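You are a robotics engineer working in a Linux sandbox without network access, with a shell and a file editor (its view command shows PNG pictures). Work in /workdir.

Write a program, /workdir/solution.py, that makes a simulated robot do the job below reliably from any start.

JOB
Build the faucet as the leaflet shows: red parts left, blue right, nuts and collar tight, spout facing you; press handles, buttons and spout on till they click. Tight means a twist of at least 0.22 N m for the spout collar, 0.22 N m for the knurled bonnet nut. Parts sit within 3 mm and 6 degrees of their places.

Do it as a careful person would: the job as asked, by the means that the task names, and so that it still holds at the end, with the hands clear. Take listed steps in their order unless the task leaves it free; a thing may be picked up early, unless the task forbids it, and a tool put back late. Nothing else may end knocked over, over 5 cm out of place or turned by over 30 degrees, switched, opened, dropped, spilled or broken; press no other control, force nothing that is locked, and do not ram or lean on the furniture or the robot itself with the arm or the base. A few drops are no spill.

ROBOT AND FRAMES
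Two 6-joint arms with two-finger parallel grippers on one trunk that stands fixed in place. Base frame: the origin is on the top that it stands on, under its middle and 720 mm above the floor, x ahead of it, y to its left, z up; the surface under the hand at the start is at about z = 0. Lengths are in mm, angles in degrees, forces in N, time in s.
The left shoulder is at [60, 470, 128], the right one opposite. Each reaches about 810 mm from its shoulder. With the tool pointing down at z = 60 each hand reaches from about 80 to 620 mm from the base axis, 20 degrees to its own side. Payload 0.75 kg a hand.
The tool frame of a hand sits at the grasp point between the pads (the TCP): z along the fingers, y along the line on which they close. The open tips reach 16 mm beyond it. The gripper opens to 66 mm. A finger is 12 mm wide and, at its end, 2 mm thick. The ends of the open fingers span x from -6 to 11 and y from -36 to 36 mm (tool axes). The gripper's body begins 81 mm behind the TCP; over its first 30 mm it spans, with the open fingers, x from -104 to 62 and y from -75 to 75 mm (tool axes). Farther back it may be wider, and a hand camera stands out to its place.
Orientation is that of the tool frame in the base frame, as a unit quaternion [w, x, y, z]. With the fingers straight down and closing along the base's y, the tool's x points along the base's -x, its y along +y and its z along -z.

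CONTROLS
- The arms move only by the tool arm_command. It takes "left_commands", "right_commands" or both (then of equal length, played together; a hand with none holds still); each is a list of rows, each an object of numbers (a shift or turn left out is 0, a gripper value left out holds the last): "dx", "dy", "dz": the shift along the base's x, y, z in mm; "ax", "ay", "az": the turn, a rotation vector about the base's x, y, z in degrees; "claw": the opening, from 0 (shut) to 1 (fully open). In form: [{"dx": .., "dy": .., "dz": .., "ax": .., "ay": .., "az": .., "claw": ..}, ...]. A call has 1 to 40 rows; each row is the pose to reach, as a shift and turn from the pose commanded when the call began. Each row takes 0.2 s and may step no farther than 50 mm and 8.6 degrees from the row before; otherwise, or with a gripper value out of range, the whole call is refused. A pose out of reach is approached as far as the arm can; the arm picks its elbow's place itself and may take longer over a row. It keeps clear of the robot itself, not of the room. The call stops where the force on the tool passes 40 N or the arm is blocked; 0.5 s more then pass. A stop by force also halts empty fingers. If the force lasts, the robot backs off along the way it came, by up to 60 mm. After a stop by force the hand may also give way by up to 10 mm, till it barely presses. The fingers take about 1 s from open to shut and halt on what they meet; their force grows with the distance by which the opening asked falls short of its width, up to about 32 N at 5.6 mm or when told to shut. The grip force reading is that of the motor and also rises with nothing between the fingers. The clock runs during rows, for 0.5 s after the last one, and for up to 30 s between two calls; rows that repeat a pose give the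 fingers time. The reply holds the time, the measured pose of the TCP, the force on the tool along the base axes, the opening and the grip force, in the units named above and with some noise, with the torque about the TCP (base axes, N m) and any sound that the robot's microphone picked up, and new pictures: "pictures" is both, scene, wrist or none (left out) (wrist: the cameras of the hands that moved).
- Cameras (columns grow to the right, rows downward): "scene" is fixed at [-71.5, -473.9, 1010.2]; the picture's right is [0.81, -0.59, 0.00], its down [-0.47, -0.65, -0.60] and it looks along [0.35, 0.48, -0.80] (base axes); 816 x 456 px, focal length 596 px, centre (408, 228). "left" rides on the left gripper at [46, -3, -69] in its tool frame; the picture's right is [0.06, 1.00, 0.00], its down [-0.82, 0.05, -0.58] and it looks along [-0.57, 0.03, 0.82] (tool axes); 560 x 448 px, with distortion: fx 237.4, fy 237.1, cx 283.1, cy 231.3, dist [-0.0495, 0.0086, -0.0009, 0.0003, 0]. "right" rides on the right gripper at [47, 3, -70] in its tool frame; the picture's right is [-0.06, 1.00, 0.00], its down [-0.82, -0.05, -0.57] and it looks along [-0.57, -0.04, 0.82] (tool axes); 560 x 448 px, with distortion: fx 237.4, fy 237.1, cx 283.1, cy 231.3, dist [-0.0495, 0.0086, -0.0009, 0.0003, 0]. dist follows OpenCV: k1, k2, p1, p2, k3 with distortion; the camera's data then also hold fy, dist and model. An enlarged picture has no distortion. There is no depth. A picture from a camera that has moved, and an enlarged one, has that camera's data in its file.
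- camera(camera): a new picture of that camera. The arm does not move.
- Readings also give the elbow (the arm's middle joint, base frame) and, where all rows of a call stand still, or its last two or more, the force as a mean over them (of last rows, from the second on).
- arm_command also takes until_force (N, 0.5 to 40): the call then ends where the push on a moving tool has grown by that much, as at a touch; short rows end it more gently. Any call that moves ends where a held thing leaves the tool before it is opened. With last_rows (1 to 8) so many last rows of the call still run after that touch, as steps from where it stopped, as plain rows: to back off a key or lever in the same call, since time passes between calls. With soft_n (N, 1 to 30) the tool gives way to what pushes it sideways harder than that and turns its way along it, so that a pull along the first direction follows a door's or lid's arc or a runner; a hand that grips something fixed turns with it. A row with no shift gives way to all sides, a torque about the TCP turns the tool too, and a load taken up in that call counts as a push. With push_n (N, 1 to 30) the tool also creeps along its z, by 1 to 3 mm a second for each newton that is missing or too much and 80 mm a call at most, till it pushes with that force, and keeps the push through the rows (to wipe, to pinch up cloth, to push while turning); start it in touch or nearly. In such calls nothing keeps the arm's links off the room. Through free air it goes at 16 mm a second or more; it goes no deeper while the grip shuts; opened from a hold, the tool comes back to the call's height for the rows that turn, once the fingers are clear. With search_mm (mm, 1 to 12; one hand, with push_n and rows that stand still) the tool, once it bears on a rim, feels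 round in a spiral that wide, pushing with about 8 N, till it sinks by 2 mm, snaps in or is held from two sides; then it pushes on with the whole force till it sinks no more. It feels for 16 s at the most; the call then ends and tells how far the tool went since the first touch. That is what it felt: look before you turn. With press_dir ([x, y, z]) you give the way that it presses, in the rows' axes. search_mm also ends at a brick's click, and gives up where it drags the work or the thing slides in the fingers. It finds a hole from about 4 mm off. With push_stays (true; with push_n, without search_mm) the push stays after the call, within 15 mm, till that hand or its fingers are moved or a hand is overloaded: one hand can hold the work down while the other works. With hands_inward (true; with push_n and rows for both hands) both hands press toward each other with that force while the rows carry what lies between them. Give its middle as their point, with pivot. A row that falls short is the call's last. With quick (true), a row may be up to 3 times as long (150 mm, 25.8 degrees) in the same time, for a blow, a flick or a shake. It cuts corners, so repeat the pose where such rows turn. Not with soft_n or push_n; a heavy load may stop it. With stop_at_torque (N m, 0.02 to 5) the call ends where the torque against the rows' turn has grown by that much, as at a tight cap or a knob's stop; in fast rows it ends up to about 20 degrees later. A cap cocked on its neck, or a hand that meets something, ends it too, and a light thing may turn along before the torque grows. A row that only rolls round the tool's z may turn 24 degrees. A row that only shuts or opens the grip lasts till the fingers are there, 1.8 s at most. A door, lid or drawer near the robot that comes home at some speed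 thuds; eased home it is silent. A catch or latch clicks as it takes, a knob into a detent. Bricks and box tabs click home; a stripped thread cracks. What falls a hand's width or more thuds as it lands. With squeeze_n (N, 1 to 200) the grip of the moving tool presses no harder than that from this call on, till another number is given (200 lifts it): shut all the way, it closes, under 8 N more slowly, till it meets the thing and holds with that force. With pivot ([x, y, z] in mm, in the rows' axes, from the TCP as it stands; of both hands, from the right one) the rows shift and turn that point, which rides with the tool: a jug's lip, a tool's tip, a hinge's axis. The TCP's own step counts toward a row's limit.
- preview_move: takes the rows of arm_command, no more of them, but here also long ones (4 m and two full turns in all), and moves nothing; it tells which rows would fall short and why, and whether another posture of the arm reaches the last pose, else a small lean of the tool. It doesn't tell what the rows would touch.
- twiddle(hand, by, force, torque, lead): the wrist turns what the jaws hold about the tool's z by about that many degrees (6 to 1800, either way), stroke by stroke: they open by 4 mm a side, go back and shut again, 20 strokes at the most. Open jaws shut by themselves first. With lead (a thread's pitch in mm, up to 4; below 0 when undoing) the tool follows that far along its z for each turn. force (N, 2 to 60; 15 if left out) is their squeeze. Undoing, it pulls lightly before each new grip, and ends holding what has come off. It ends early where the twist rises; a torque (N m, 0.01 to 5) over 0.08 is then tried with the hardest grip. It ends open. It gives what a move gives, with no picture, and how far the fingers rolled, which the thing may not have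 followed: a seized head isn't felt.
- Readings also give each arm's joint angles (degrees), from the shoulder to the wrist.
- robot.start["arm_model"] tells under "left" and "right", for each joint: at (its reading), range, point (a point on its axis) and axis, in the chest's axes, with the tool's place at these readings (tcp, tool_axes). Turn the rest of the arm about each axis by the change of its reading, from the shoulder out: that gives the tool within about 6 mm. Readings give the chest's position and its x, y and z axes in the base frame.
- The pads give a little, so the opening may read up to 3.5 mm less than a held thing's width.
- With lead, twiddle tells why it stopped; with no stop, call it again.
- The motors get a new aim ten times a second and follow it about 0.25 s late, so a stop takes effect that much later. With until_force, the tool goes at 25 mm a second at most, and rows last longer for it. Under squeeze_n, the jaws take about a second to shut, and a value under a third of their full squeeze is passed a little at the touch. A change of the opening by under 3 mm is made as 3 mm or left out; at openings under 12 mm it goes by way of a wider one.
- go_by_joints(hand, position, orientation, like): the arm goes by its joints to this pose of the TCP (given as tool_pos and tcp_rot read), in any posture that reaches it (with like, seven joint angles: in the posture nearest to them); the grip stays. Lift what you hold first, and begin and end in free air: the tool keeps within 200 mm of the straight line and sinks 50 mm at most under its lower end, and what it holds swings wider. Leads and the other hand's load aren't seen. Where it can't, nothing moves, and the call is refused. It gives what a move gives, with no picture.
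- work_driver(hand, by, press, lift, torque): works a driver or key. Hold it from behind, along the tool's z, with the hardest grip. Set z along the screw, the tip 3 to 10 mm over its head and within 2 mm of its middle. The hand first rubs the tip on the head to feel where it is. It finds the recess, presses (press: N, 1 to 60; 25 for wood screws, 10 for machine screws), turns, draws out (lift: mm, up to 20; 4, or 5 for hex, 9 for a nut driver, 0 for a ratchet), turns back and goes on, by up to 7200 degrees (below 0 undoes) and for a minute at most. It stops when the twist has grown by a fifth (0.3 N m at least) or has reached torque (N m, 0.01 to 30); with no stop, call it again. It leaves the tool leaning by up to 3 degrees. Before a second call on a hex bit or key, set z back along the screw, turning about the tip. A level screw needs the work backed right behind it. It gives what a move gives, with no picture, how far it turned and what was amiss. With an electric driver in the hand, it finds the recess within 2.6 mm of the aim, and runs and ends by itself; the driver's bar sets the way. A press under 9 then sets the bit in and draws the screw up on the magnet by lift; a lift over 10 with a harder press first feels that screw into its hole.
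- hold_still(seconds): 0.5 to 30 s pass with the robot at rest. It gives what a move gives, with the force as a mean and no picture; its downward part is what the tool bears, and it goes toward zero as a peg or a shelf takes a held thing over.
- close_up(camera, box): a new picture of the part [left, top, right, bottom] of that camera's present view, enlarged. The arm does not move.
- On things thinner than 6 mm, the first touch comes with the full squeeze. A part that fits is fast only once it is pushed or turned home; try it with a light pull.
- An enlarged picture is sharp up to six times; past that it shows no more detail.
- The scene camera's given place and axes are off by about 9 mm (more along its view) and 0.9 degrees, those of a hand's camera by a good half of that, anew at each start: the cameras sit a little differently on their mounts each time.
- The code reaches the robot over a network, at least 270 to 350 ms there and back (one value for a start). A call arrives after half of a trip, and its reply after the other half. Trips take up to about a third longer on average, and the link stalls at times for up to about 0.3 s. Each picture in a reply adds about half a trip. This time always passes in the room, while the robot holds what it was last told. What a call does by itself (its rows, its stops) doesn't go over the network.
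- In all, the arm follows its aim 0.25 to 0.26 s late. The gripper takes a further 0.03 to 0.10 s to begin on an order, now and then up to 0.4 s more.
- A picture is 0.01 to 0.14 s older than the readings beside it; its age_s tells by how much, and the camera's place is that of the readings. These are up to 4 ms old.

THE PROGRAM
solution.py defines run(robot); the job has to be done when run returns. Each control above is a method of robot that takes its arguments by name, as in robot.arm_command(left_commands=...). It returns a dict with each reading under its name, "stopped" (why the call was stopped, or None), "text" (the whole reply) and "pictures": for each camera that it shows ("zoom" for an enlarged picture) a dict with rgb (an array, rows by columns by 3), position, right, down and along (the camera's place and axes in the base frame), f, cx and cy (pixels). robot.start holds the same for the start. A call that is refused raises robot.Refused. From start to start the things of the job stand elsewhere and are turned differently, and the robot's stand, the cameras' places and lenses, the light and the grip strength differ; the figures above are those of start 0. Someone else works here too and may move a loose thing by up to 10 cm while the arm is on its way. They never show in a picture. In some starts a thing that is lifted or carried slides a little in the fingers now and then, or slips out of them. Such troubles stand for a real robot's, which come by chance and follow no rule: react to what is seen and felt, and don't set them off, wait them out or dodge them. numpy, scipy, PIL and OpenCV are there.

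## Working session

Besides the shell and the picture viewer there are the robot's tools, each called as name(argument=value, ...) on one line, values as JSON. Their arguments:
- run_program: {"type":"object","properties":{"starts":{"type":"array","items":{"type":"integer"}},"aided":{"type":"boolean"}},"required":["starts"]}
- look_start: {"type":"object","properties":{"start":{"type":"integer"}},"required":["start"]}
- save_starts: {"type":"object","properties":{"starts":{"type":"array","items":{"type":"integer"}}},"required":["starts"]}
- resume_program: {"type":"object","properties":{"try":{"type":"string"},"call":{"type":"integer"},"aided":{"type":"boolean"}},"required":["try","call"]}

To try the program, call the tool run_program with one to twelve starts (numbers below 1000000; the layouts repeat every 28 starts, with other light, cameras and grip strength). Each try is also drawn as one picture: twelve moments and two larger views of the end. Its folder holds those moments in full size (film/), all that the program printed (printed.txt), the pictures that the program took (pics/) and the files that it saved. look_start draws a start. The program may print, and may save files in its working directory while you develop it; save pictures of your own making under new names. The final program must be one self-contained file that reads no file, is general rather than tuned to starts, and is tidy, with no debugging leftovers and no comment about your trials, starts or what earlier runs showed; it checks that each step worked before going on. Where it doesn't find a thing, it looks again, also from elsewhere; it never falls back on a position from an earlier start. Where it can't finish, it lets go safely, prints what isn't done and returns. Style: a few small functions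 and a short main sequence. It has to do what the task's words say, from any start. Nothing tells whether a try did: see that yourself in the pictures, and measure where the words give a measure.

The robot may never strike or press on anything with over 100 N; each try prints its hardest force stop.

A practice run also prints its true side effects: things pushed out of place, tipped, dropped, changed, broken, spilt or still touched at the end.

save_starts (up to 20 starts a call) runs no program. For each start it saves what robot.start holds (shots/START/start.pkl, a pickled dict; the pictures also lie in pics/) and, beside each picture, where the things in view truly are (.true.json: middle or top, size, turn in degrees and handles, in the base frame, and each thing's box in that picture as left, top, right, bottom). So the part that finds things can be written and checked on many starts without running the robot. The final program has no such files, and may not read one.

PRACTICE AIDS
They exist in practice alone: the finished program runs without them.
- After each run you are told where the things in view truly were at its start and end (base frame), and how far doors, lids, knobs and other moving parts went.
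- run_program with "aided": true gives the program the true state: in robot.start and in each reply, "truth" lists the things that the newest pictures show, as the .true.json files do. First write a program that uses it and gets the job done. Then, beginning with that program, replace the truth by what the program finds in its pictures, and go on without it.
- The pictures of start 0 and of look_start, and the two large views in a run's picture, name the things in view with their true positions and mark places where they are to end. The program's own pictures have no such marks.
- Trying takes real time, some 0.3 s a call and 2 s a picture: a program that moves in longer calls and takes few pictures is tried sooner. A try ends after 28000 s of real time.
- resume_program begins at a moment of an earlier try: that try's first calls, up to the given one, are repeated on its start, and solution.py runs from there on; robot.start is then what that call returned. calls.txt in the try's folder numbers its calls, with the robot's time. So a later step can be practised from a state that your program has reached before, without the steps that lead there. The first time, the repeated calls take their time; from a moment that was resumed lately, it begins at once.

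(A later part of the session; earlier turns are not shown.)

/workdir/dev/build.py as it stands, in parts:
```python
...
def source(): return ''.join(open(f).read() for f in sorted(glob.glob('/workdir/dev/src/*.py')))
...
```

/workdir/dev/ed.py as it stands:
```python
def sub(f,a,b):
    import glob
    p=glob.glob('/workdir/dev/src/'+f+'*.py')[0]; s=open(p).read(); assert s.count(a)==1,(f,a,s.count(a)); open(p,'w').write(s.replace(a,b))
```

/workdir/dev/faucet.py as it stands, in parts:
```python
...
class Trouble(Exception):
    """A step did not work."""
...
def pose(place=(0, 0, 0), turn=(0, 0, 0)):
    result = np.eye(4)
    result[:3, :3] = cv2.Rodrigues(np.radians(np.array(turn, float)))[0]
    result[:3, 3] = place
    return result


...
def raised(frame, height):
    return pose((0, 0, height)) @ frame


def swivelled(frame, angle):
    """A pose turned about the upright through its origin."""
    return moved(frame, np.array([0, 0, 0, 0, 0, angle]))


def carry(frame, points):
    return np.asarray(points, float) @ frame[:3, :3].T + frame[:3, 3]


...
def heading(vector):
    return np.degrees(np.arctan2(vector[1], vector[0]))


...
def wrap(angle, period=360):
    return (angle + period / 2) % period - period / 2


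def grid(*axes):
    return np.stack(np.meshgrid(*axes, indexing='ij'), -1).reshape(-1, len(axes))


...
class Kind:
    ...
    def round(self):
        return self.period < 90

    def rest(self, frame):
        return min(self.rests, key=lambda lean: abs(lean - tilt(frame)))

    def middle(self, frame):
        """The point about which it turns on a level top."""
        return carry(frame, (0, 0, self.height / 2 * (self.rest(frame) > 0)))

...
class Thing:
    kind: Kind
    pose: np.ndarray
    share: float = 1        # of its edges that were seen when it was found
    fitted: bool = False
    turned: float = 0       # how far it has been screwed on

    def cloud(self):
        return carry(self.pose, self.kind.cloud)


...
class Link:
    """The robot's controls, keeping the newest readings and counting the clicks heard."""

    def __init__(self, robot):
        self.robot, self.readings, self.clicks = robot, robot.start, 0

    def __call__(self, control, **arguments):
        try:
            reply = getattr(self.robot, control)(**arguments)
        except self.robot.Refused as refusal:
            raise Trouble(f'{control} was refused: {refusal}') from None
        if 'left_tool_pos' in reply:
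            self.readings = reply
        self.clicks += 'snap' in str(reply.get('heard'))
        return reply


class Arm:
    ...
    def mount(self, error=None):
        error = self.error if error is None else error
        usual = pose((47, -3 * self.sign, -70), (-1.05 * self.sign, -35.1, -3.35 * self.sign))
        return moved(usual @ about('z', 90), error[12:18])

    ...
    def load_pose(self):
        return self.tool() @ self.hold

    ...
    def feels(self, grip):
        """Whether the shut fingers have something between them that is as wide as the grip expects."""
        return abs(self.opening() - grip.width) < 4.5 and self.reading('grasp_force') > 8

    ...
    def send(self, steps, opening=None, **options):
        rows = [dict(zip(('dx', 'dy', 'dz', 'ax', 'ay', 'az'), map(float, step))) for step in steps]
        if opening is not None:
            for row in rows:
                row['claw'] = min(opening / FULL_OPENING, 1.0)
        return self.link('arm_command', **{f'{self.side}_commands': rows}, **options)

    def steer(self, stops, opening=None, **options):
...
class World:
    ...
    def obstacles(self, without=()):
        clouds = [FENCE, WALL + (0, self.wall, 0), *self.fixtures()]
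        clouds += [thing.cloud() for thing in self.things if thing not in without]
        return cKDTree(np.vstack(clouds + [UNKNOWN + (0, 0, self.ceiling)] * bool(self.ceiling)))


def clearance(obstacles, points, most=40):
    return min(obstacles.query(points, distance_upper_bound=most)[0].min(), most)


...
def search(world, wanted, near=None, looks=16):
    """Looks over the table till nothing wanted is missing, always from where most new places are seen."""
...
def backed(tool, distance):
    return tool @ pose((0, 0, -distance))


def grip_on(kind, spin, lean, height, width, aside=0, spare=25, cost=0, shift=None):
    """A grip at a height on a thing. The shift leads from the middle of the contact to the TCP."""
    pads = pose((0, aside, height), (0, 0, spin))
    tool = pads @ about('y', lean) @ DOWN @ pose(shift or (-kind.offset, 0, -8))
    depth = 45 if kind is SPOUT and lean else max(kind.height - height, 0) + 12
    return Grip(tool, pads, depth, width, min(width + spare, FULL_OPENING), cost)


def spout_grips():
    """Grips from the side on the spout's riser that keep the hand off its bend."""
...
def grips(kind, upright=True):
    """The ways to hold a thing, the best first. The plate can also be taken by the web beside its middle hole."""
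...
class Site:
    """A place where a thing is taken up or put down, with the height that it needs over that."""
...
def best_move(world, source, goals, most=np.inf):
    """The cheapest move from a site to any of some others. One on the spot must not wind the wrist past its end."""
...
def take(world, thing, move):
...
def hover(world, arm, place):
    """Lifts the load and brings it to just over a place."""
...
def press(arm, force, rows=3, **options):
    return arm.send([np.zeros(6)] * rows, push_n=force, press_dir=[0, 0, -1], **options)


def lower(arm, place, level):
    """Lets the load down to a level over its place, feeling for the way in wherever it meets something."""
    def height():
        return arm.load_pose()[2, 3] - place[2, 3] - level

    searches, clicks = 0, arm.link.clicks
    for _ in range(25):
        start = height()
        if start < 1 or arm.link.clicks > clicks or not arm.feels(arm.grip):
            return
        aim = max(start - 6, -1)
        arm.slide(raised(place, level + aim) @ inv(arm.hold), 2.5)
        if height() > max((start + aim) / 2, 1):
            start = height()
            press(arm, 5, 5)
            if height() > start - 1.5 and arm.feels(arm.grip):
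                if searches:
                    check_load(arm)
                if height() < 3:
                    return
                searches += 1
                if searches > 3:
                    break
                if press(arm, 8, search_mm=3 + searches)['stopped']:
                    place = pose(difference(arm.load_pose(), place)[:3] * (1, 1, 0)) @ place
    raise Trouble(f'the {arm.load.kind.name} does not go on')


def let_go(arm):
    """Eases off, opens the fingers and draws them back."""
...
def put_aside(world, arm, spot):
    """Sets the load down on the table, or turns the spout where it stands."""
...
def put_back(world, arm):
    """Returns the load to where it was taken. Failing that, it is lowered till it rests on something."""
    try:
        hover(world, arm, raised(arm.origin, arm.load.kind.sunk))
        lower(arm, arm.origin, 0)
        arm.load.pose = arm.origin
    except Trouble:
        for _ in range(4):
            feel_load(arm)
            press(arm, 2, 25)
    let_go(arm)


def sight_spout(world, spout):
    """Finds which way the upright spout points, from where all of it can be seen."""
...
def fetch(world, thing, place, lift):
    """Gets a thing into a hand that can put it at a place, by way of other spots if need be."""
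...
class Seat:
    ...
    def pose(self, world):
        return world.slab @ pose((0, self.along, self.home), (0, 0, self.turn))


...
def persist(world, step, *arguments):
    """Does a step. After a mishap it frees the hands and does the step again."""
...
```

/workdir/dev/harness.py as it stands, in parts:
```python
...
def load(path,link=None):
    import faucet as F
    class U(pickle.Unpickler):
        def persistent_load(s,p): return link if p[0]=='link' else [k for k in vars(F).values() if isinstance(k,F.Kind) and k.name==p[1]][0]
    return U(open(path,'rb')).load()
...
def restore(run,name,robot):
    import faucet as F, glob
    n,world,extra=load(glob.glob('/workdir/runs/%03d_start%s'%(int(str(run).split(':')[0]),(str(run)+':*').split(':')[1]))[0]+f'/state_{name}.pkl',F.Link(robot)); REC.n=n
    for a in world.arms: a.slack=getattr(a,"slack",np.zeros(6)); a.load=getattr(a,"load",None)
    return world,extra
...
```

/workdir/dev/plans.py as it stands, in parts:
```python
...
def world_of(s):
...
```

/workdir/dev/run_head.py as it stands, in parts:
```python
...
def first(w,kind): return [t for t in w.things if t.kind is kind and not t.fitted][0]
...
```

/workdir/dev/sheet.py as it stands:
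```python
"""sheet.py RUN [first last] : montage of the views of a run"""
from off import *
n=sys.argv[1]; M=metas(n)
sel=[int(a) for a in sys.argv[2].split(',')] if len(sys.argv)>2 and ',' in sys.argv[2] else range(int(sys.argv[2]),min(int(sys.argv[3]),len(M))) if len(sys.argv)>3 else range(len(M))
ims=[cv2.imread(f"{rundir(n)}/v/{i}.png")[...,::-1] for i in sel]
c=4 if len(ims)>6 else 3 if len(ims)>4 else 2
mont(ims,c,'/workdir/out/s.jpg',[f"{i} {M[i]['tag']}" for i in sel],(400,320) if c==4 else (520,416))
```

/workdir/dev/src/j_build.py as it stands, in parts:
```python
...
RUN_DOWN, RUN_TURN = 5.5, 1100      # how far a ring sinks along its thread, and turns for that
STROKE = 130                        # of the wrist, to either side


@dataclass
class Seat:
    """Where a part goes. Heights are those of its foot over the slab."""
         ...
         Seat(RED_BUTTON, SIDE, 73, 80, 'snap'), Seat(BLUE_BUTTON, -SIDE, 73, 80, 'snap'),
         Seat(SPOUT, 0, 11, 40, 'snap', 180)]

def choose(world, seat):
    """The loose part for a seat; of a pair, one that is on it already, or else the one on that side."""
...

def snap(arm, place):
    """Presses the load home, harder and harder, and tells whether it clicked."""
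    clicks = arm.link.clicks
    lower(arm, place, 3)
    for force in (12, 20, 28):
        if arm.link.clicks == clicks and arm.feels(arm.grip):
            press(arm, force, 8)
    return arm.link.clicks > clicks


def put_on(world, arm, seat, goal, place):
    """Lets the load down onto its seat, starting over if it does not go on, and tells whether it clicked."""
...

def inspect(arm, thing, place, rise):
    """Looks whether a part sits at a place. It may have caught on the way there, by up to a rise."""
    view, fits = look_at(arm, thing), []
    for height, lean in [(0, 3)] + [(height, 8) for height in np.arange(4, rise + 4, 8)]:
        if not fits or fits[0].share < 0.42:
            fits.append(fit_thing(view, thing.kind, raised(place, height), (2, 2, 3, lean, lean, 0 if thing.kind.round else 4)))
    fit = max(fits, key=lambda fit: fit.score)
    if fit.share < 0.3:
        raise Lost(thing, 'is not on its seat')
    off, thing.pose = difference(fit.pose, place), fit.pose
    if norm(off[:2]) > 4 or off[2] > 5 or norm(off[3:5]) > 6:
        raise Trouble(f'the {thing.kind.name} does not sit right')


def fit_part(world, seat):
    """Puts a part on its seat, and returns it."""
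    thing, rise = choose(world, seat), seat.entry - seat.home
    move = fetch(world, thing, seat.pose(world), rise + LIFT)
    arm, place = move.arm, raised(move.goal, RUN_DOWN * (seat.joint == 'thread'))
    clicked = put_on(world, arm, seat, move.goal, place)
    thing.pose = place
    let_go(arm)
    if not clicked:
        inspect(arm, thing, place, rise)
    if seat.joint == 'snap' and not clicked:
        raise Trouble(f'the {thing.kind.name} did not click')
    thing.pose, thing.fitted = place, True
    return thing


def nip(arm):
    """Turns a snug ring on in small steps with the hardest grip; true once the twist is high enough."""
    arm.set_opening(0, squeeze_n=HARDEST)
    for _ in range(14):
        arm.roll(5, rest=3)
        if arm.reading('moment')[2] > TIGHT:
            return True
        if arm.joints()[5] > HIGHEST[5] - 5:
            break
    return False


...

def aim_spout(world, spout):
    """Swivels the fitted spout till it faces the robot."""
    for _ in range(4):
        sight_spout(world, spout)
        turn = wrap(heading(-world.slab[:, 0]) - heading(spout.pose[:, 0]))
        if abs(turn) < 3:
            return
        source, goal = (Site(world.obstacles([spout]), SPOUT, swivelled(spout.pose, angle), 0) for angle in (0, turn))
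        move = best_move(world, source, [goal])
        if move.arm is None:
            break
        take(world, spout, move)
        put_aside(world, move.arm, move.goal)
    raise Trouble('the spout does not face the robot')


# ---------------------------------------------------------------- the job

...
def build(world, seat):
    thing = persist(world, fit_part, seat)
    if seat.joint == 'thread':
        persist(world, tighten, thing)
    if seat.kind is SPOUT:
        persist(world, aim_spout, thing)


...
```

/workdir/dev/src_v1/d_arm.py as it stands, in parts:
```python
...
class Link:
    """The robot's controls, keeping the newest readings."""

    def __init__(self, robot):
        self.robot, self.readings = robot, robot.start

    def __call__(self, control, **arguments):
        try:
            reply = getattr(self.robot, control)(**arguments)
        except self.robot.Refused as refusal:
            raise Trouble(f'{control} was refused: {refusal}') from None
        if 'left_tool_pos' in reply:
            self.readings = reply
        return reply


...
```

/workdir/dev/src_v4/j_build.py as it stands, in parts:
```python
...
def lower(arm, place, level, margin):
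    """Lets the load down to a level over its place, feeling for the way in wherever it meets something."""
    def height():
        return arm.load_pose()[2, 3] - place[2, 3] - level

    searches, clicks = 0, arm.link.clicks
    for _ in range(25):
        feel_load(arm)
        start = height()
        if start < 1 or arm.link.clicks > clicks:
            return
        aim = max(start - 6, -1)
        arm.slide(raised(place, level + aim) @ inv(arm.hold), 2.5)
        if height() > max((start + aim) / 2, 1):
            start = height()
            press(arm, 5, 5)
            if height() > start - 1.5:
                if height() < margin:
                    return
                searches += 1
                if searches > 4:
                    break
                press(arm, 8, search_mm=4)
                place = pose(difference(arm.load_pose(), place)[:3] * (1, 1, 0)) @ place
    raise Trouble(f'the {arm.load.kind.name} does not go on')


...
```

```bash
cd /workdir; dev/lg 038_start76 "^\[956 " "." 60
```

```text
[956] press 20 2s went [-0.39 -2.73 -1.28 -0.81 0.38 0.27] open 17.3 gf 33.1 F [-1.8 1.5 21.4] {'heard': 'snap'}
[957] press 1 1s went [ 0.05 -0.08 -0.01 0.78 0.28 0. ] open 17.3 gf 33.2 F [ 2.3 -9. 1.4]
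[959] slide [3.66 6.2 3.49] miss [-1.67 0.95 6.23 -0.68 -0.83 -0.06] F [ 4. -4.6 -3.6]
[960] slide [20.9 31.59 12.09] miss [-1.07 1.31 -1.98 0.12 -0.16 -0.04] F [ 0. -1. -5.8]
[961] slide [10.23 14.18 10.7 ] miss [ 0.1 0.23 -0.14 0.23 0.26 0.02] F [ 0.2 -0.3 -5.2]
[963] measure v 194 spout [4. 4. 1.5 0.7 0.7 7. ] share 0.70 185 moved [-0.63 0.09 -0.77 -0.1 0.38 10.76]
[965] measure v 195 spout [6. 6. 0.5 0.3 0.3 0.3] share 0.68 118 moved [ 2.56 0.18 1.5 -0.06 -0.29 0.12]
[968] settle 3 [ 0.15 0.55 0.61 -0.18 -0.11 0.04]
[969] measure v 196 spout [2. 2. 0.5 0.3 0.3 0.1] share 0.69 129 moved [ 0.12 -0.34 0.16 -0.09 -0.13 0.33]
[970] slide [ -0.49 -0.92 -75.9 ] miss [-0.75 -0.75 0.21 0.01 0.52 -0.17] F [ 5.4 -11. 4. ]
[971] slide [ 0.76 0.73 -5.21] miss [-0.06 0.09 -0.07 -0.09 0.03 -0.05] F [ 5.9 -10.6 2.9]
[972] TOOK spout open 17.3 gf 33.2 F [ 2.8 -6. 0.1] [-64. 7. 83. -1. 89. 100.]
[974] press 1 1s went [ 0. 0. 0. 0.09 0.04 -0.1 ] open 17.3 gf 33.1 F [ 4.7 -11.8 4. ]
[976] slide [-0.05 0.09 8. ] miss [ 0.07 0.07 0.8 -0.09 -0.04 0. ] F [-0.3 -0.3 -5.2]
[977] slide [-0.58 0.79 76.64] miss [ 0.02 -0.62 -1.87 0.27 0.35 -0.14] F [-4.6 10.8 -8.4]
[978] slide [-0.15 0.84 21.87] miss [-0.57 -1.09 0.27 -0.28 -0.13 -0.18] F [-5.1 10.3 -8.9]
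[980] measure v 197 spout [4. 4. 1.5 0.7 0.7 7. ] share 0.72 191 moved [-2.46 1.46 -1.59 0.51 0.71 11.06]
[982] measure v 198 spout [6. 6. 0.5 0.3 0.3 0.3] share 0.70 99 moved [ 0.23 -2.66 0.47 -0.32 -0.54 0.76]
[985] settle 3 [-0.7 0.25 0.06 -0.03 -0.12 0.07]
[986] measure v 199 spout [2. 2. 0.5 0.3 0.3 0.1] share 0.68 96 moved [ 0.32 0.71 0.13 -0.08 0.06 -0. ]
[987] slide [ -5.19 -18.47 -34.51] miss [ 0.55 0.23 -0.21 -0.13 -0.14 0.22] F [ 1.2 -0.4 3.9]
[988] slide [-1.35 -2.63 -4.11] miss [-0.67 0.46 -0.77 0.35 0.35 -0.03] F [-2.3 2.3 2.5]
[989] TOOK spout open 17.3 gf 33.1 F [-0.9 2.8 3.2] [-52. -3. 108. -30. 61. 63.]
[991] press 1 1s went [ 0. 0. 0. 0.07 0.04 -0.27] open 17.3 gf 33.6 F [-6.4 6.2 0.7]
[993] slide [2.07 3.45 6.92] miss [ 0.39 0.61 1.36 -0.22 -0.25 0.28] F [ 0.6 -2.1 -6.1]
[994] slide [10.46 17.51 34.94] miss [ 0.01 -0.02 -0.31 -0.03 0.08 0.06] F [ 0.5 -2.1 -4.2]
[995] slide [ 5.15 8.65 17.59] miss [-0.03 -0.62 0.08 -0.18 0. -0.09] F [ 1.7 -1.9 -5.5]
[997] measure v 200 spout [4. 4. 1.5 0.7 0.7 7. ] share 0.71 189 moved [-0.98 1. -1.22 0.35 0.42 10.96]
[999] measure v 201 spout [6. 6. 0.5 0.3 0.3 0.3] share 0.72 150 moved [ 0.26 0.04 1.21 -0.03 -0.06 -0.08]
[1002] settle 3 [ 0.51 0.24 -0.38 0.13 0.25 -0.2 ]
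[1003] measure v 202 spout [2. 2. 0.5 0.3 0.3 0.1] share 0.72 139 moved [ 0.67 -1.26 -0.27 -0.16 -0.34 -0.34]
[1004] slide [ 3.99 -26.39 -30.61] miss [ 0.33 0.26 0.77 -0.25 -0.34 0.15] F [ 0.2 -0.5 4.2]
[1005] slide [ 0.24 -3.43 -4.59] miss [-0.58 -0.97 0.81 -0.08 -0.05 0.04] F [-4.5 4.8 -0.8]
[1006] TOOK spout open 17.3 gf 33.0 F [-4. 6.5 -0.1] [-57. -13. 122. -26. 35. 34.]
[1008] press 1 1s went [-0.01 0.01 -0.01 -0.01 0.02 -0.25] open 17.3 gf 33.1 F [-5.6 4.8 0.9]
[1010] slide [0.04 5.15 6.12] miss [-0.06 -0.08 4.12 -0.73 -0.21 0.34] F [ 3.9 -5.3 -3.3]
[1011] slide [ 0.29 27.11 28.03] miss [-2.26 1.71 -3.83 0.55 -0.14 -0.19] F [ 1. -2.2 -5.7]
[1012] slide [ 2.37 11.16 19.14] miss [ 0.71 0.23 -0.74 0.17 0.1 0.13] F [ 0.1 -2.5 -5.9]
[1014] measure v 203 spout [4. 4. 1.5 0.7 0.7 7. ] share 0.71 189 moved [-2.06 0.32 -1.4 0.16 0.5 11. ]
[1017] measure v 204 spout [6. 6. 0.5 0.3 0.3 0.3] share 0.71 144 moved [ 1.66 -1.83 1.47 -0.47 -0.71 -0.53]
[1023] settle 6 [ 0.88 0.06 1.24 0.3 0.06 -0.17]
[1024] measure v 205 spout [2. 2. 0.5 0.3 0.3 0.1] share 0.70 141 moved [ 0.62 0.31 0.41 -0.13 -0.02 -0.02]
[1025] slide [ -5.04 25.56 -31.66] miss [-1.5 -0.61 -1.91 -0.17 0.11 -0.18] F [ -4.2 -12.5 -1.3]
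[1026] slide [ 0.92 3.73 -1.95] miss [ 1.47 0.9 0.72 0.07 -0.38 0.11] F [ -5.4 -14.7 -3.2]
[1027] TOOK spout open 17.3 gf 33.2 F [ -5.9 -14.6 -0.1] [ 68. 30. 65. 21. 54. -44.]
[1029] press 1 2s went [ 0.01 -0.04 0.03 0.3 -0.12 -0.31] open 17.1 gf 32.8 F [ 6.6 18.8 0.4]
[1031] slide [ 0.03 -5.08 6.18] miss [ 2.13 -0.74 1.21 0.41 -0.18 -0.26] F [ 5.3 15.9 0.4]
[1032] slide [ -1.97 -25.93 31.24] miss [-0.43 0.11 0.71 -0.17 -0.34 0.16] F [ 4.4 13.8 1.2]
[1033] slide [ 0.5 -12.81 14.74] miss [ 0.25 -0.36 -0.25 0.09 0.02 0.16] F [ 6.1 13.7 2.6]
[1033] PRINT Trying again: the spout does not face the robot.
[1036] measure v 206 spout [4. 4. 1.5 0.7 0.7 7. ] share 0.72 191 moved [-2.05 5.49 -1.41 1.04 0.6 11.1 ]
[1038] measure v 207 spout [6. 6. 0.5 0.3 0.3 0.3] share 0.71 112 moved [ 2.16 -2.78 1.31 -0.54 -0.57 0.28]
[1041] settle 3 [ 0.4 0.16 0.05 -0.06 -0.24 0.11]
[1042] measure v 208 spout [2. 2. 0.5 0.3 0.3 0.1] share 0.72 101 moved [ 0.28 0.13 -0.05 0.06 -0.15 0. ]
[1043] slide [-10.57 -30.1 -24.58] miss [-0.9 0.55 0.04 -0.14 -0.04 -0.03] F [ 0.6 -0.1 3.9]
[1044] slide [-0.36 -4.29 -3.11] miss [ 1.15 -1.01 1.52 -0.03 0.08 -0.01] F [-4.9 5.6 -0.4]
[1045] TOOK spout open 17.1 gf 32.8 F [-6.9 7.2 0.8] [-42. -5. 120. -61. 57. 93.]
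[1047] press 1 2s went [ 0.1 -0. -0. 0. 0. 0. ] open 17.3 gf 33.0 F [-4.5 2.4 1.3]
[1049] slide [3.15 5.45 4.94] miss [-1.2 0.43 0.14 -0.07 0.05 -0.09] F [ 0.4 -1.9 -5.4]
[1050] slide [17.73 28.2 25.77] miss [-0.59 0.46 0.03 -0.22 -0.17 0.36] F [ 0.9 -1.5 -4.3]
```

```bash
cd /workdir; dev/py dev/sheet.py 38:76 124,125,143,148,151,153,159,160,161,166,171,176
```

```text
(no output)
```

View /workdir/out/s.jpg

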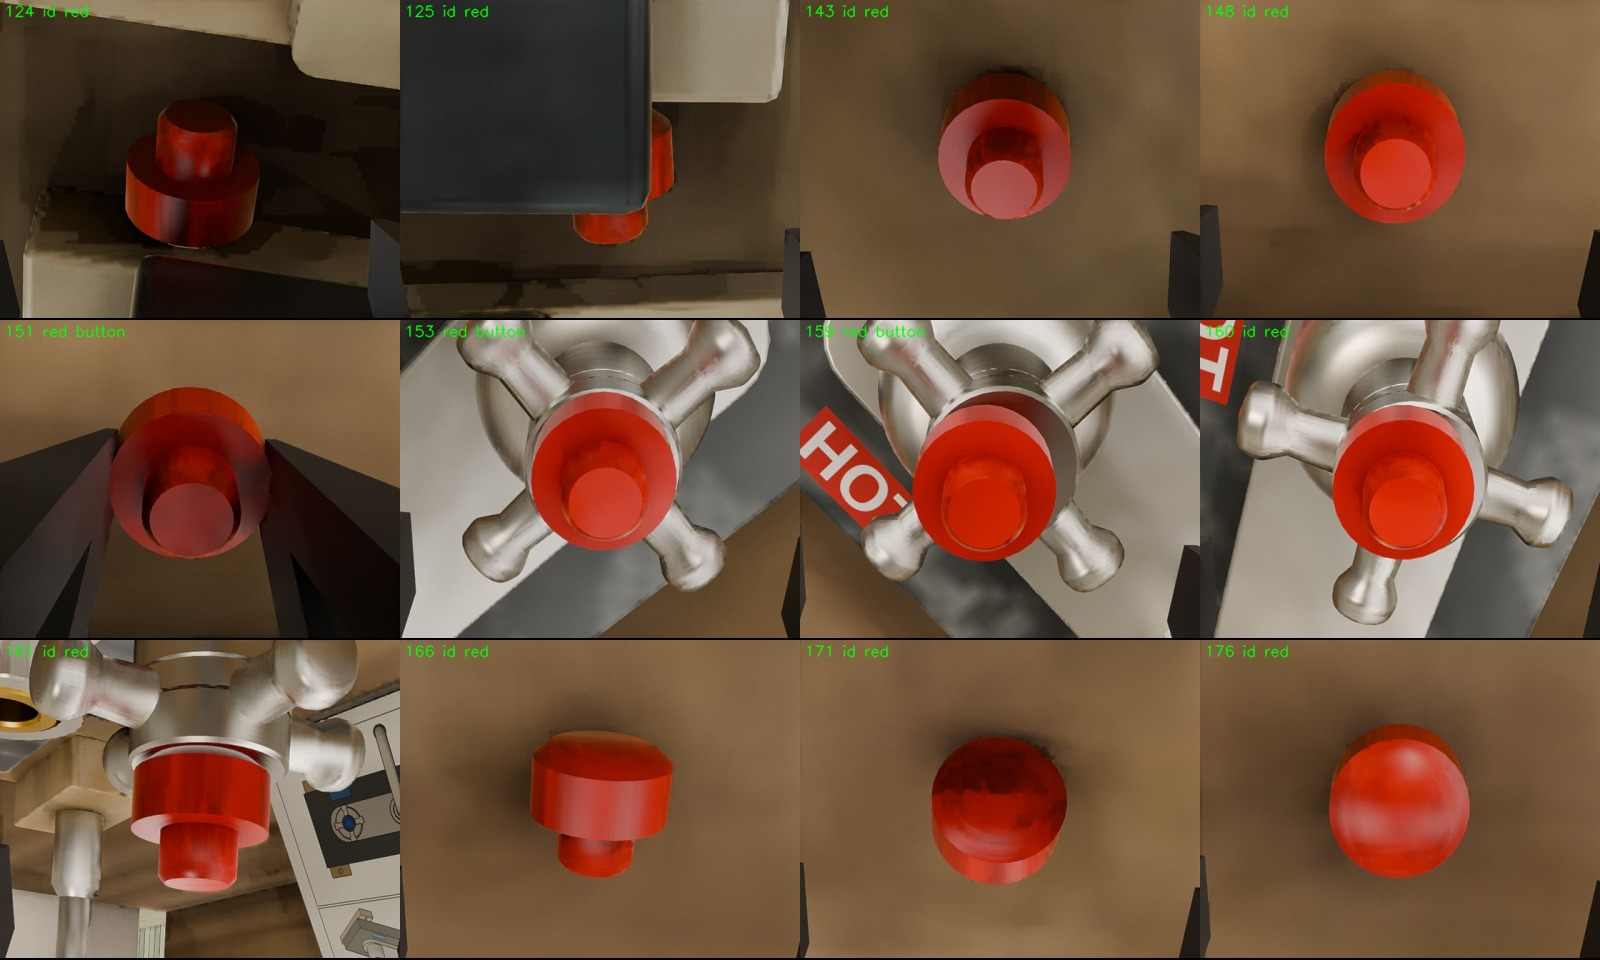

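```bash
cd /workdir; cat > /tmp/e.py <<'E'
import sys; sys.path.insert(0,'dev')
from ed import sub
sub('h',"cost=abs(lean / 17.5) ** 1.5)","cost=(lean / 20) ** 2)")
sub('h','''def grip_on(kind, spin, lean, height, width, aside=0, spare=25, cost=0, shift=None):
    """A grip at a height on a thing. The shift leads from the middle of the contact to the TCP."""
    pads = pose((0, aside, height), (0, 0, spin))
''','''def grip_on(kind, spin, lean, height, width, aside=(0, 0), spare=25, cost=0, shift=None):
    """A grip at a height on a thing. The shift leads from the middle of the contact to the TCP."""
    pads = pose((*aside, height), (0, 0, spin))
''')
sub('h',"11, 11.7, aside, 16,","11, 11.7, (0, aside), 16,")
sub('h','''def awkwardness(''','''OUTLET_GRIPS = [grip_on(SPOUT, spin, 0, *SPOUT.grip, (110, 0)) for spin in (0, 180)]


def awkwardness(''')
sub('h','''def best_move(world, source, goals, most=np.inf):''','''def best_move(world, source, goals, most=np.inf, ways=None):''')
sub('h','''itertools.product(grips(source.kind, not source.kind.rest(source.frame)), world.arms, goals):''','''itertools.product(ways or grips(source.kind, not source.kind.rest(source.frame)), world.arms, goals):''')
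sub('h','''                best = min(best, (cost, turned), key=lambda option: option[0])
        return best
''','''                best = min(best, (cost + self.hidden(arm, tools[1]), turned), key=lambda option: option[0])
        return best

    def hidden(self, arm, tool):
        """A cost for whatever lies between the camera and a toppled thing."""
        if not self.kind.rest(self.frame):
            return 0
        sight = np.linspace(self.kind.middle(self.frame), (tool @ arm.mount())[:3, 3], 40)[4:]
        return 20 * np.exp(-clearance(self.obstacles, sight) / 5)
''')
sub('j',"move = best_move(world, source, [goal])","move = best_move(world, source, [goal], ways=OUTLET_GRIPS)")
sub('j','"""Swivels the fitted spout till it faces the robot."""','"""Swivels the fitted spout by its outlet till it faces the robot."""')
sub('j',"range(7, -1, -1)","range(11, -1, -1)")
E
python3 /tmp/e.py; cat > dev/p20.py <<'E'
from plans import *
for s in (20,5,2,0,1,3,8,11,24,25):
    w=world_of(s)
    for seat in SEATS:
        c=[t for t in w.things if t.kind is seat.kind and not t.fitted]
        for t in c[:1]: t.pose=seat.pose(w); t.fitted=True
    t=[t for t in w.things if t.kind is SPOUT][0]; ob=w.obstacles([t]); o=[]
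    for a in(-30,-10,10,30):
        m=best_move(w,Site(ob,SPOUT,swivelled(t.pose,a),0),[Site(ob,SPOUT,t.pose,0)],ways=OUTLET_GRIPS); o.append('%s %.1f'%(m.arm and m.arm.side,m.cost))
    print(s,w.slab[:2,3],o)
E
dev/py dev/p20.py; dev/py dev/plans.py spo,but 20; grep SNAP runs/038_start76/dbg.txt | tail -2
```

```text
20 [235. 110.] ['left 0.9', 'left 1.1', 'left 1.7', 'left 4.2']
5 [235. 110.] ['left 0.9', 'left 1.1', 'left 1.7', 'left 4.2']
2 [235.  10.] ['None inf', 'None inf', 'None inf', 'None inf']
0 [285.  60.] ['left 5.1', 'left 6.3', 'None inf', 'None inf']
1 [ 285. -140.] ['right 2.3', 'right 1.2', 'right 0.8', 'right 0.7']
3 [ 285. -240.] ['right 0.8', 'right 0.6', 'right 0.4', 'right 0.3']
8 [285. -40.] ['None inf', 'None inf', 'None inf', 'None inf']
11 [ 235. -190.] ['right 1.1', 'right 0.9', 'right 0.7', 'right 0.5']
24 [285. -90.] ['None inf', 'right 3.8', 'right 2.0', 'right 1.6']
25 [ 285. -190.] ['right 1.1', 'right 0.8', 'right 0.6', 'right 0.4']
20 x235 y110 but:R41/90>(247,-327,-108,t90)R6/45>(280,-440,15,t0)R11/12>L1 but:R5/12 spo:R12>(366,-138,33,t0)R7/40 40s
[887 2158s] SNAP 10
[917 2214s] SNAP 11
```

```bash
cd /workdir; cat > /tmp/e.py <<'E'
import sys; sys.path.insert(0,'dev')
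from ed import sub
sub('h','''def spout_grips():
    """Grips from the side on the spout's riser that keep the hand off its bend."""
    bend = cKDTree(SPOUT.cloud)
    for lean, spin in grid((-30, -40, -52, -64), range(60, 301, 15)):
        grip = grip_on(SPOUT, spin, lean, 112, SPOUT.grip[1], cost=(lean / 20) ** 2)
        finger = FINGER + (0, grip.opening / 2, 0)
        if all(clearance(bend, carry(backed(grip.tool, back), np.vstack([finger, finger * (1, -1, 1), HAND]))) > 9
               for back in (0, 20, 45)):
            yield grip
''','''def side_grips(x, height, width, spins):
    """Grips from the side on one of the spout's legs that keep the hand off its bend."""
    bend = cKDTree(SPOUT.cloud)
    for lean, spin in grid((-30, -40, -52, -64), spins):
        grip = grip_on(SPOUT, spin, lean, height, width, (x, 0), cost=(lean / 20) ** 2)
        finger = FINGER + (0, grip.opening / 2, 0)
        if all(clearance(bend, carry(backed(grip.tool, back), np.vstack([finger, finger * (1, -1, 1), HAND]))) > 9
               for back in (0, 20, 45)):
            yield grip
''')
sub('h',"found += spout_grips()","found += side_grips(0, 112, SPOUT.grip[1], range(60, 301, 15))")
sub('h','''OUTLET_GRIPS = [grip_on(SPOUT, spin, 0, *SPOUT.grip, (110, 0)) for spin in (0, 180)]
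''','''OUTLET_GRIPS = [grip_on(SPOUT, 180, 0, *SPOUT.grip, (110, 0)), *side_grips(110, 138, 20, range(-120, 121, 15))]
''')
E
python3 /tmp/e.py; sed -i "s/'%s %.1f'%(m.arm and m.arm.side,m.cost)/'%s %.1f %s'%(m.arm and m.arm.side,m.cost,m.arm and (round(180-tilt(m.grip.tool)),round(heading(m.grip.pads[:,0]))))/" dev/p20.py; dev/py dev/p20.py
```

```text
20 [235. 110.] ['left 0.9 (0, 180)', 'left 1.1 (0, 180)', 'left 1.7 (0, 180)', 'left 4.2 (0, 180)']
5 [235. 110.] ['left 0.9 (0, 180)', 'left 1.1 (0, 180)', 'left 1.7 (0, 180)', 'left 4.2 (0, 180)']
2 [235.  10.] ['left 5.0 (40, 105)', 'left 4.4 (40, 105)', 'right 4.4 (40, -105)', 'right 5.0 (40, -105)']
0 [285.  60.] ['left 5.0 (40, 105)', 'left 4.4 (40, 105)', 'left 4.4 (40, 105)', 'left 4.8 (40, 105)']
1 [ 285. -140.] ['right 2.3 (0, 180)', 'right 1.2 (0, 180)', 'right 0.8 (0, 180)', 'right 0.7 (0, 180)']
3 [ 285. -240.] ['right 0.8 (0, 180)', 'right 0.6 (0, 180)', 'right 0.4 (0, 180)', 'right 0.3 (0, 180)']
8 [285. -40.] ['right 4.8 (40, -105)', 'right 4.4 (40, -105)', 'right 4.4 (40, -105)', 'right 5.0 (40, -105)']
11 [ 235. -190.] ['right 1.1 (0, 180)', 'right 0.9 (0, 180)', 'right 0.7 (0, 180)', 'right 0.5 (0, 180)']
24 [285. -90.] ['right 4.9 (40, -105)', 'right 3.8 (0, 180)', 'right 2.0 (0, 180)', 'right 1.6 (0, 180)']
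25 [ 285. -190.] ['right 1.1 (0, 180)', 'right 0.8 (0, 180)', 'right 0.6 (0, 180)', 'right 0.4 (0, 180)']
```

```bash
cd /workdir; cat > /tmp/body.py <<'E'
AIDED=False
def main(R):
    w,_=H.restore('38:76','11',R); R.n=961
    for a in w.arms: a.link.readings=R.start
    t=first(w,SPOUT); t.pose=SEATS[-1].pose(w); t.fitted=True
    persist(w,aim_spout,t); dbg('AIMED',heading(t.pose[:,0]))
    all_=F.OUTLET_GRIPS[:]
    for turn in (-20,15):
        F.OUTLET_GRIPS[:]=all_[1:]
        s,g=(Site(w.obstacles([t]),SPOUT,swivelled(t.pose,a),0) for a in(0,turn))
        m=best_move(w,s,[g],ways=F.OUTLET_GRIPS); take(w,t,m); put_aside(w,m.arm,m.goal)
        persist(w,aim_spout,t); dbg('AIMED',heading(t.pose[:,0]))
    persist(w,finish)
E
dev/mk
```

```text
(no output)
```

resume_program(try="038_start76", call=961)

```text
start 76: the program ran to its end; ended at 2757 s after 218 calls; force stops 10, the hardest at 44 N; side effects: none; picture: runs/039_start76/film.png
truly, at the start (base frame, mm): faucet deck plate middle [235.0, 317.0, 6.0], turned -4.0 degrees; red valve cartridge middle [302.0, -231.0, 33.0], turned 16.0 degrees; handle dome middle [373.0, 157.0, 16.0], turned -122.0 degrees; blue valve cartridge middle [456.0, -163.0, 33.0], turned 69.0 degrees; handle dome middle [210.0, 658.0, 16.0], turned -179.0 degrees; spout collar middle [435.0, 435.0, 14.0], turned 123.0 degrees; knurled bonnet nut middle [215.0, 486.0, 10.0], turned 144.0 degrees; cross handle middle [182.0, -280.0, 17.0], turned 140.0 degrees; red index button middle [288.0, -69.0, 10.0], turned 4.0 degrees; knurled bonnet nut middle [335.0, 511.0, 10.0], turned -161.0 degrees; cross handle middle [299.0, -400.0, 17.0], turned -33.0 degrees; blue index button middle [159.0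, -88.0, 9.0], turned 74.0 degrees; gooseneck spout middle [369.0, -193.0, 120.0], turned 3.0 degrees
truly, at the end (base frame, mm): faucet deck plate middle [235.0, 110.0, 56.0], turned -90.0 degrees; handle dome middle [235.0, 10.0, 78.0], turned -166.0 degrees; handle dome middle [235.0, 210.0, 78.0], turned 45.0 degrees; spout collar middle [235.0, 110.0, 76.0], turned 20.0 degrees; knurled bonnet nut middle [235.0, 10.0, 73.0], turned 150.0 degrees; cross handle middle [235.0, 210.0, 113.0], turned 0.0 degrees; red index button middle [235.0, 210.0, 132.0], turned -94.0 degrees; knurled bonnet nut middle [235.0, 210.0, 73.0], turned 61.0 degrees; cross handle middle [235.0, 10.0, 113.0], turned -90.0 degrees; blue index button middle [235.0, 10.0, 132.0], turned 13.0 degrees; gooseneck spout middle [183.0, 100.0, 173.0], turned -79.0 degrees; faucet parts block middle [281.0, -141.0, 20.0], turned -87.0 degrees; leaflet middle [546.0, 141.0, 133.0], turned -95.0 degrees
Trying again: the left arm was stopped: stopped in row 7 (left hand): the force on the tool passed its limit at 40 N (the readings are from after the stop); the commanded pose is now the measured one.
Trying again: the right arm was stopped: stopped in row 7 (right hand): the force on the tool passed its limit at 40 N (the readings are from after the stop); the commanded pose is now the measured one.
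Trying again: the left arm was stopped: stopped in row 5 (left hand): the force on the tool passed its limit at 40 N (the readings are from after the stop); the commanded pose is now the measured one.
Trying again: the left arm was stopped: stopped in row 7 (left hand): the force on the tool passed its limit at 40 N (the readings are from after the stop); the commanded pose is now the measured one.
Trying again: the right arm was stopped: stopped in row 8 (right hand): the force on the tool passed its limit at 40 N (the readings are from after the stop); the commanded pose is now the measured one.
Trying again: the left arm was stopped: stopped in row 7 (left hand): the force on the tool passed its limit at 40 N (the readings are from after the stop); the commanded pose is now the measured one.
Trying again: the right arm was stopped: stopped in row 7 (right hand): the force on the tool passed its limit at 40 N (the readings are from after the stop); the commanded pose is now the measured one.
Trying again: the left arm was stopped: stopped in row 5 (left hand): the force on the tool passed its limit at 40 N (the readings are from after the stop); the commanded pose is now the measured one.
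Trying again: the left arm was stopped: stopped in row 8 (left hand): the held thing left the tool; the commanded pose is now the measured one.
Trying again: the left arm was stopped: stopped in row 7 (left hand): the force on the tool passed its limit at 40 N (the readings are from after the stop); the commanded pose is now the measured one.
Trying again: the right arm was stopped: stopped in row 8 (right hand): the force on the tool passed its limit at 44 N (the readings are from after the stop); the commanded pose is now the measured one.
```

```bash
cd /workdir; cat > /tmp/e.py <<'E'
import sys,re; sys.path.insert(0,'dev')
from ed import sub
sub('c','''    fitted: bool = False
''','''    fitted: bool = False
    clicked: bool = False
''')
sub('d','keeping the newest readings and counting the clicks heard."""','keeping the newest readings."""')
sub('d','self.robot, self.readings, self.clicks = robot, robot.start, 0','self.robot, self.readings = robot, robot.start')
sub('d','''        self.clicks += 'snap' in str(reply.get('heard'))
''','')
sub('d','''        return self.link('arm_command', **{f'{self.side}_commands': rows}, **options)
''','''        reply = self.link('arm_command', **{f'{self.side}_commands': rows}, **options)
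        if self.load and 'snap' in str(reply.get('heard')):
            self.load.clicked = True
        return reply
''')
sub('i','''def lower(arm, place, level):
    """Lets the load down to a level over its place, feeling for the way in wherever it meets something."""
    def height():
        return arm.load_pose()[2, 3] - place[2, 3] - level

    searches, clicks = 0, arm.link.clicks
''','''def lower(arm, place):
    """Lets the load down to a place, feeling for the way in wherever it meets something."""
    def height():
        return arm.load_pose()[2, 3] - place[2, 3]

    searches = 0
''')
sub('i',"arm.link.clicks > clicks or","arm.load.clicked or")
sub('i',"raised(place, level + aim)","raised(place, aim)")
sub('i',"lower(arm, arm.origin, 0)","lower(arm, arm.origin)")
p='dev/src/j_build.py'; s=open(p).read()
a=s.index('def snap('); b=s.index('def inspect(')
s=s[:a]+'''def put_on(world, arm, entry, place):
    """Lets the load down from where it meets the work to its place, and starts over if it does not go on."""
    for attempts_left in range(4 if arm.load.kind is SPOUT else 1, -1, -1):
        try:
            hover(world, arm, entry)
            return lower(arm, place)
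        except Trouble:
            if not attempts_left or not arm.feels(arm.grip):
                raise


def press_home(arm):
    """Presses the load down, harder and harder, till it clicks."""
    for force in (12, 20, 28):
        if not arm.load.clicked and arm.feels(arm.grip):
            press(arm, force, 8)


'''+s[b:]
a=s.index('def fit_part('); b=s.index('def nip(')
s=s[:a]+'''def fit_part(world, seat):
    """Puts a part on its seat, and returns it."""
    thing, rise = choose(world, seat), seat.entry - seat.home
    move = fetch(world, thing, seat.pose(world), rise + LIFT)
    arm, place = move.arm, raised(move.goal, SHORT[seat.joint])
    put_on(world, arm, raised(move.goal, rise), place)
    if seat.joint == 'snap':
        press_home(arm)
    thing.pose = place
    let_go(arm)
    if not thing.clicked and thing.kind is not SPOUT:
        inspect(arm, thing, place, rise)
    if seat.joint == 'snap' and not thing.clicked:
        raise Trouble(f'the {thing.kind.name} did not click')
    thing.pose, thing.fitted = move.goal if thing.clicked else place, True
    return thing


'''+s[b:]
a=s.index('def aim_spout('); b=s.index('# ---------------------------------------------------------------- the job')
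s=s[:a]+'''def lock_spout(world, spout):
    """Swivels the spout on its shank till it faces the robot, and only then presses it home, since that locks it."""
    for _ in range(4):
        if spout.clicked:
            return
        sight_spout(world, spout)
        turn = wrap(heading(-world.slab[:, 0]) - heading(spout.pose[:, 0]))
        source, goal = (Site(world.obstacles([spout]), SPOUT, swivelled(spout.pose, angle), 0) for angle in (0, turn))
        move = best_move(world, source, [goal])
        if move.arm is None:
            break
        take(world, spout, move)
        if abs(turn) > 2.5:
            put_aside(world, move.arm, move.goal)
        else:
            press_home(move.arm)
            let_go(move.arm)
    if not spout.clicked:
        raise Trouble('the spout is not pressed home facing the robot')


'''+s[b:]
s=s.replace('''    if seat.kind is SPOUT:
        persist(world, aim_spout, thing)''','''    if seat.joint == 'lock':
        persist(world, lock_spout, thing)''').replace("Seat(SPOUT, 0, 11, 40, 'snap', 180)","Seat(SPOUT, 0, 11, 40, 'lock', 180)")
s=s.replace('''STROKE = 130                        # of the wrist, to either side
''','''STROKE = 130                        # of the wrist, to either side
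SHORT = {'loose': 0, 'thread': RUN_DOWN, 'snap': 3, 'lock': 3}      # how far over home a part comes to rest
''')
open(p,'w').write(s)
sub('h','''OUTLET_GRIPS = [grip_on(SPOUT, 180, 0, *SPOUT.grip, (110, 0)), *side_grips(110, 138, 20, range(-120, 121, 15))]


''','')
sub('h',", most=np.inf, ways=None)",", most=np.inf)")
sub('h',"ways or grips","grips")
sub('h','''def side_grips(x, height, width, spins):
    """Grips from the side on one of the spout's legs that keep the hand off its bend."""''','''def spout_grips():
    """Grips from the side on the spout's riser that keep the hand off its bend."""''')
sub('h',"-64), spins):","-64), range(60, 301, 15)):")
sub('h',"lean, height, width, (x, 0), cost","lean, 112, SPOUT.grip[1], cost")
sub('h',"side_grips(0, 112, SPOUT.grip[1], range(60, 301, 15))","spout_grips()")
sub('h',"aside=(0, 0)","aside=0"); sub('h',"pose((*aside, height)","pose((0, aside, height)"); sub('h',"(0, aside), 16,","aside, 16,")
E
python3 /tmp/e.py; grep -n "clicks" dev/src/*; grep -h "IDENT" runs/03[5-8]*/dbg.txt | grep tton180 | python3 -c "
import sys,re
for l in sys.stdin:
    d={k:(float(a),float(b)) for k,a,b in re.findall(r'(\w+\d+):([\d.]+)/(\d+)',l)}
    if 'tton0' in d and max(d['tton0'][0],d['tton180'][0])>0.5: print('%.2f/%d-%.2f/%d'%(*d['tton0'],*d['tton180']),end='  ')
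"
```

```text
dev/src/j_build.py:57:    """Presses the load down, harder and harder, till it clicks."""
0.62/22-0.43/19  0.56/18-0.49/25  0.55/18-0.48/23  0.71/29-0.53/29  0.91/44-0.56/31  0.97/54-0.57/33  0.73/28-0.52/25  0.82/35-0.47/21  0.66/30-0.46/21  0.90/40-0.49/23  0.88/45-0.51/27  0.69/28-0.44/20  0.74/32-0.42/18  0.95/52-0.80/66  0.84/46-0.50/25  0.91/48-0.56/32  0.77/32-0.55/28  0.66/25-0.50/25  0.93/51-0.47/23  0.84/41-0.61/39  0.67/26-0.34/12  0.72/30-0.48/23  0.91/48-0.55/32  0.90/47-0.57/34  0.64/24-0.36/14  0.69/28-0.44/20  0.81/40-0.48/23  0.95/51-0.54/30  0.87/42-0.57/32  0.73/28-0.46/21  0.69/26-0.43/18  0.67/26-0.53/29  0.84/41-0.57/33  0.89/46-0.54/30  0.90/47-0.55/32  0.73/28-0.49/23  0.65/24-0.50/26  0.91/48-0.55/31  0.81/35-0.47/22  0.59/20-0.38/15  0.68/27-0.39/16  0.90/47-0.54/30  0.97/33-0.53/22  0.75/32-0.47/23  0.90/47-0.55/32  0.97/54-0.57/33  0.98/55-0.58/34  0.78/31-0.56/30  0.69/28-0.47/23  0.71/29-0.48/24  0.88/45-0.59/35  0.93/50-0.58/35  0.90/50-0.57/33  0.57/19-0.50/26  0.63/23-0.44/20  0.88/47-0.53/28  0.90/51-0.56/32  0.60/20-0.46/22  0.56/18-0.44/20  0.72/30-0.47/22  0.90/47-0.57/34  0.95/51-0.57/34  0.96/53-0.57/33  0.66/25-0.48/23  0.69/28-0.43/19  0.93/49-0.54/30  0.86/43-0.52/28  0.90/47-0.53/29  0.68/27-0.49/24  0.67/26-0.46/22  0.90/47-0.56/33  0.95/52-0.55/31  0.93/50-0.57/34  0.67/26-0.39/16  0.69/28-0.46/21  0.88/45-0.59/36  0.93/50-0.57/33  0.55/18-0.41/17  0.96/53-0.54/30  0.83/40-0.52/28  0.54/16-0.47/22  0.71/30-0.39/16  0.93/51-0.54/30  0.95/52-0.54/30  0.80/34-0.48/23  0.90/47-0.54/30  0.61/21-0.49/25  0.65/24-0.40/16  0.95/52-0.53/29  0.67/24-0.39/15  0.72/30-0.46/21  0.74/32-0.50/26  0.88/46-0.72/54  0.95/51-0.71/52  0.93/50-0.73/55  0.81/38-0.75/57  0.95/51-0.55/31  0.89/49-0.51/27  
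```

```bash
cd /workdir; grep -H "IDENT" runs/03[5-8]*/dbg.txt | python3 -c "
import sys,re,collections,numpy as np
M=collections.defaultdict(list)
for l in sys.stdin:
    m=re.search(r\"-> \('(.*?)', (\d+)\",l)
    d={(k,int(r)):(float(a),float(b)) for k,r,a,b in re.findall(r' ([a-z ]{3,4}?)(\d+):([\d.]+)/(\d+)',l)}
    if not m or m[2]!='0': continue
    up=max(v[1] for k,v in d.items() if k[1]==0)
    for k,v in d.items():
        if k[1]: M[m[1].split()[-1],k].append((v[0],v[1]/up))
for k,v in sorted(M.items()):
    v=np.array(v); print(k,len(v),'share',np.percentile(v[:,0],[50,90,100]).round(2),'ratio',np.percentile(v[:,1],[50,90,100]).round(2),'flips',(v[:,1]*np.interp(v[:,0],[.6,.68],[.82,1.3])>1).sum())
"
```

```text
('button', ('idge', 90)) 55 share [0.15 0.22 0.33] ratio [0.07 0.17 1.91] flips 1
('button', ('tton', 90)) 55 share [0.29 0.33 0.4 ] ratio [0.15 0.21 1.45] flips 1
('button', ('tton', 180)) 55 share [0.55 0.59 0.73] ratio [0.65 0.8  1.17] flips 3
('cartridge', ('idge', 90)) 46 share [0.23 0.27 0.29] ratio [0.1  0.13 0.15] flips 0
('cartridge', ('tton', 90)) 46 share [0.33 0.4  0.47] ratio [0.11 0.16 0.19] flips 0
('cartridge', ('tton', 180)) 46 share [0.46 0.5  0.56] ratio [0.21 0.28 0.33] flips 0
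('collar', ('dome', 90)) 26 share [0.23 0.28 0.32] ratio [0.12 0.23 0.31] flips 0
('collar', ('dome', 180)) 26 share [0.17 0.2  0.23] ratio [0.13 0.19 0.25] flips 0
('collar', ('llar', 90)) 26 share [0.22 0.27 0.31] ratio [0.14 0.19 0.22] flips 0
('collar', ('ndle', 67)) 26 share [0.21 0.25 0.26] ratio [0.13 0.18 0.23] flips 0
('collar', ('ndle', 180)) 26 share [0.32 0.35 0.37] ratio [0.27 0.35 0.41] flips 0
('dome', ('dome', 90)) 53 share [0.24 0.32 0.45] ratio [0.18 0.35 0.77] flips 0
('dome', ('dome', 180)) 53 share [0.18 0.22 0.32] ratio [0.18 0.35 0.68] flips 0
('dome', ('llar', 90)) 53 share [0.23 0.28 0.32] ratio [0.17 0.3  0.64] flips 0
('dome', ('ndle', 67)) 53 share [0.22 0.28 0.32] ratio [0.15 0.35 0.55] flips 0
('dome', ('ndle', 180)) 53 share [0.17 0.23 0.31] ratio [0.09 0.23 0.32] flips 0
('handle', ('dome', 90)) 51 share [0.22 0.26 0.38] ratio [0.14 0.21 0.49] flips 0
('handle', ('dome', 180)) 51 share [0.19 0.23 0.27] ratio [0.21 0.31 0.47] flips 0
('handle', ('llar', 90)) 51 share [0.21 0.27 0.32] ratio [0.16 0.22 0.43] flips 0
('handle', ('ndle', 67)) 51 share [0.21 0.25 0.26] ratio [0.18 0.27 0.35] flips 0
('handle', ('ndle', 180)) 51 share [0.39 0.43 0.55] ratio [0.42 0.68 0.88] flips 0
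('nut', ('nut', 90)) 60 share [0.25 0.29 0.33] ratio [0.1  0.17 0.23] flips 0
('nut', ('nut', 180)) 60 share [0.28 0.32 0.34] ratio [0.22 0.31 0.51] flips 0
```

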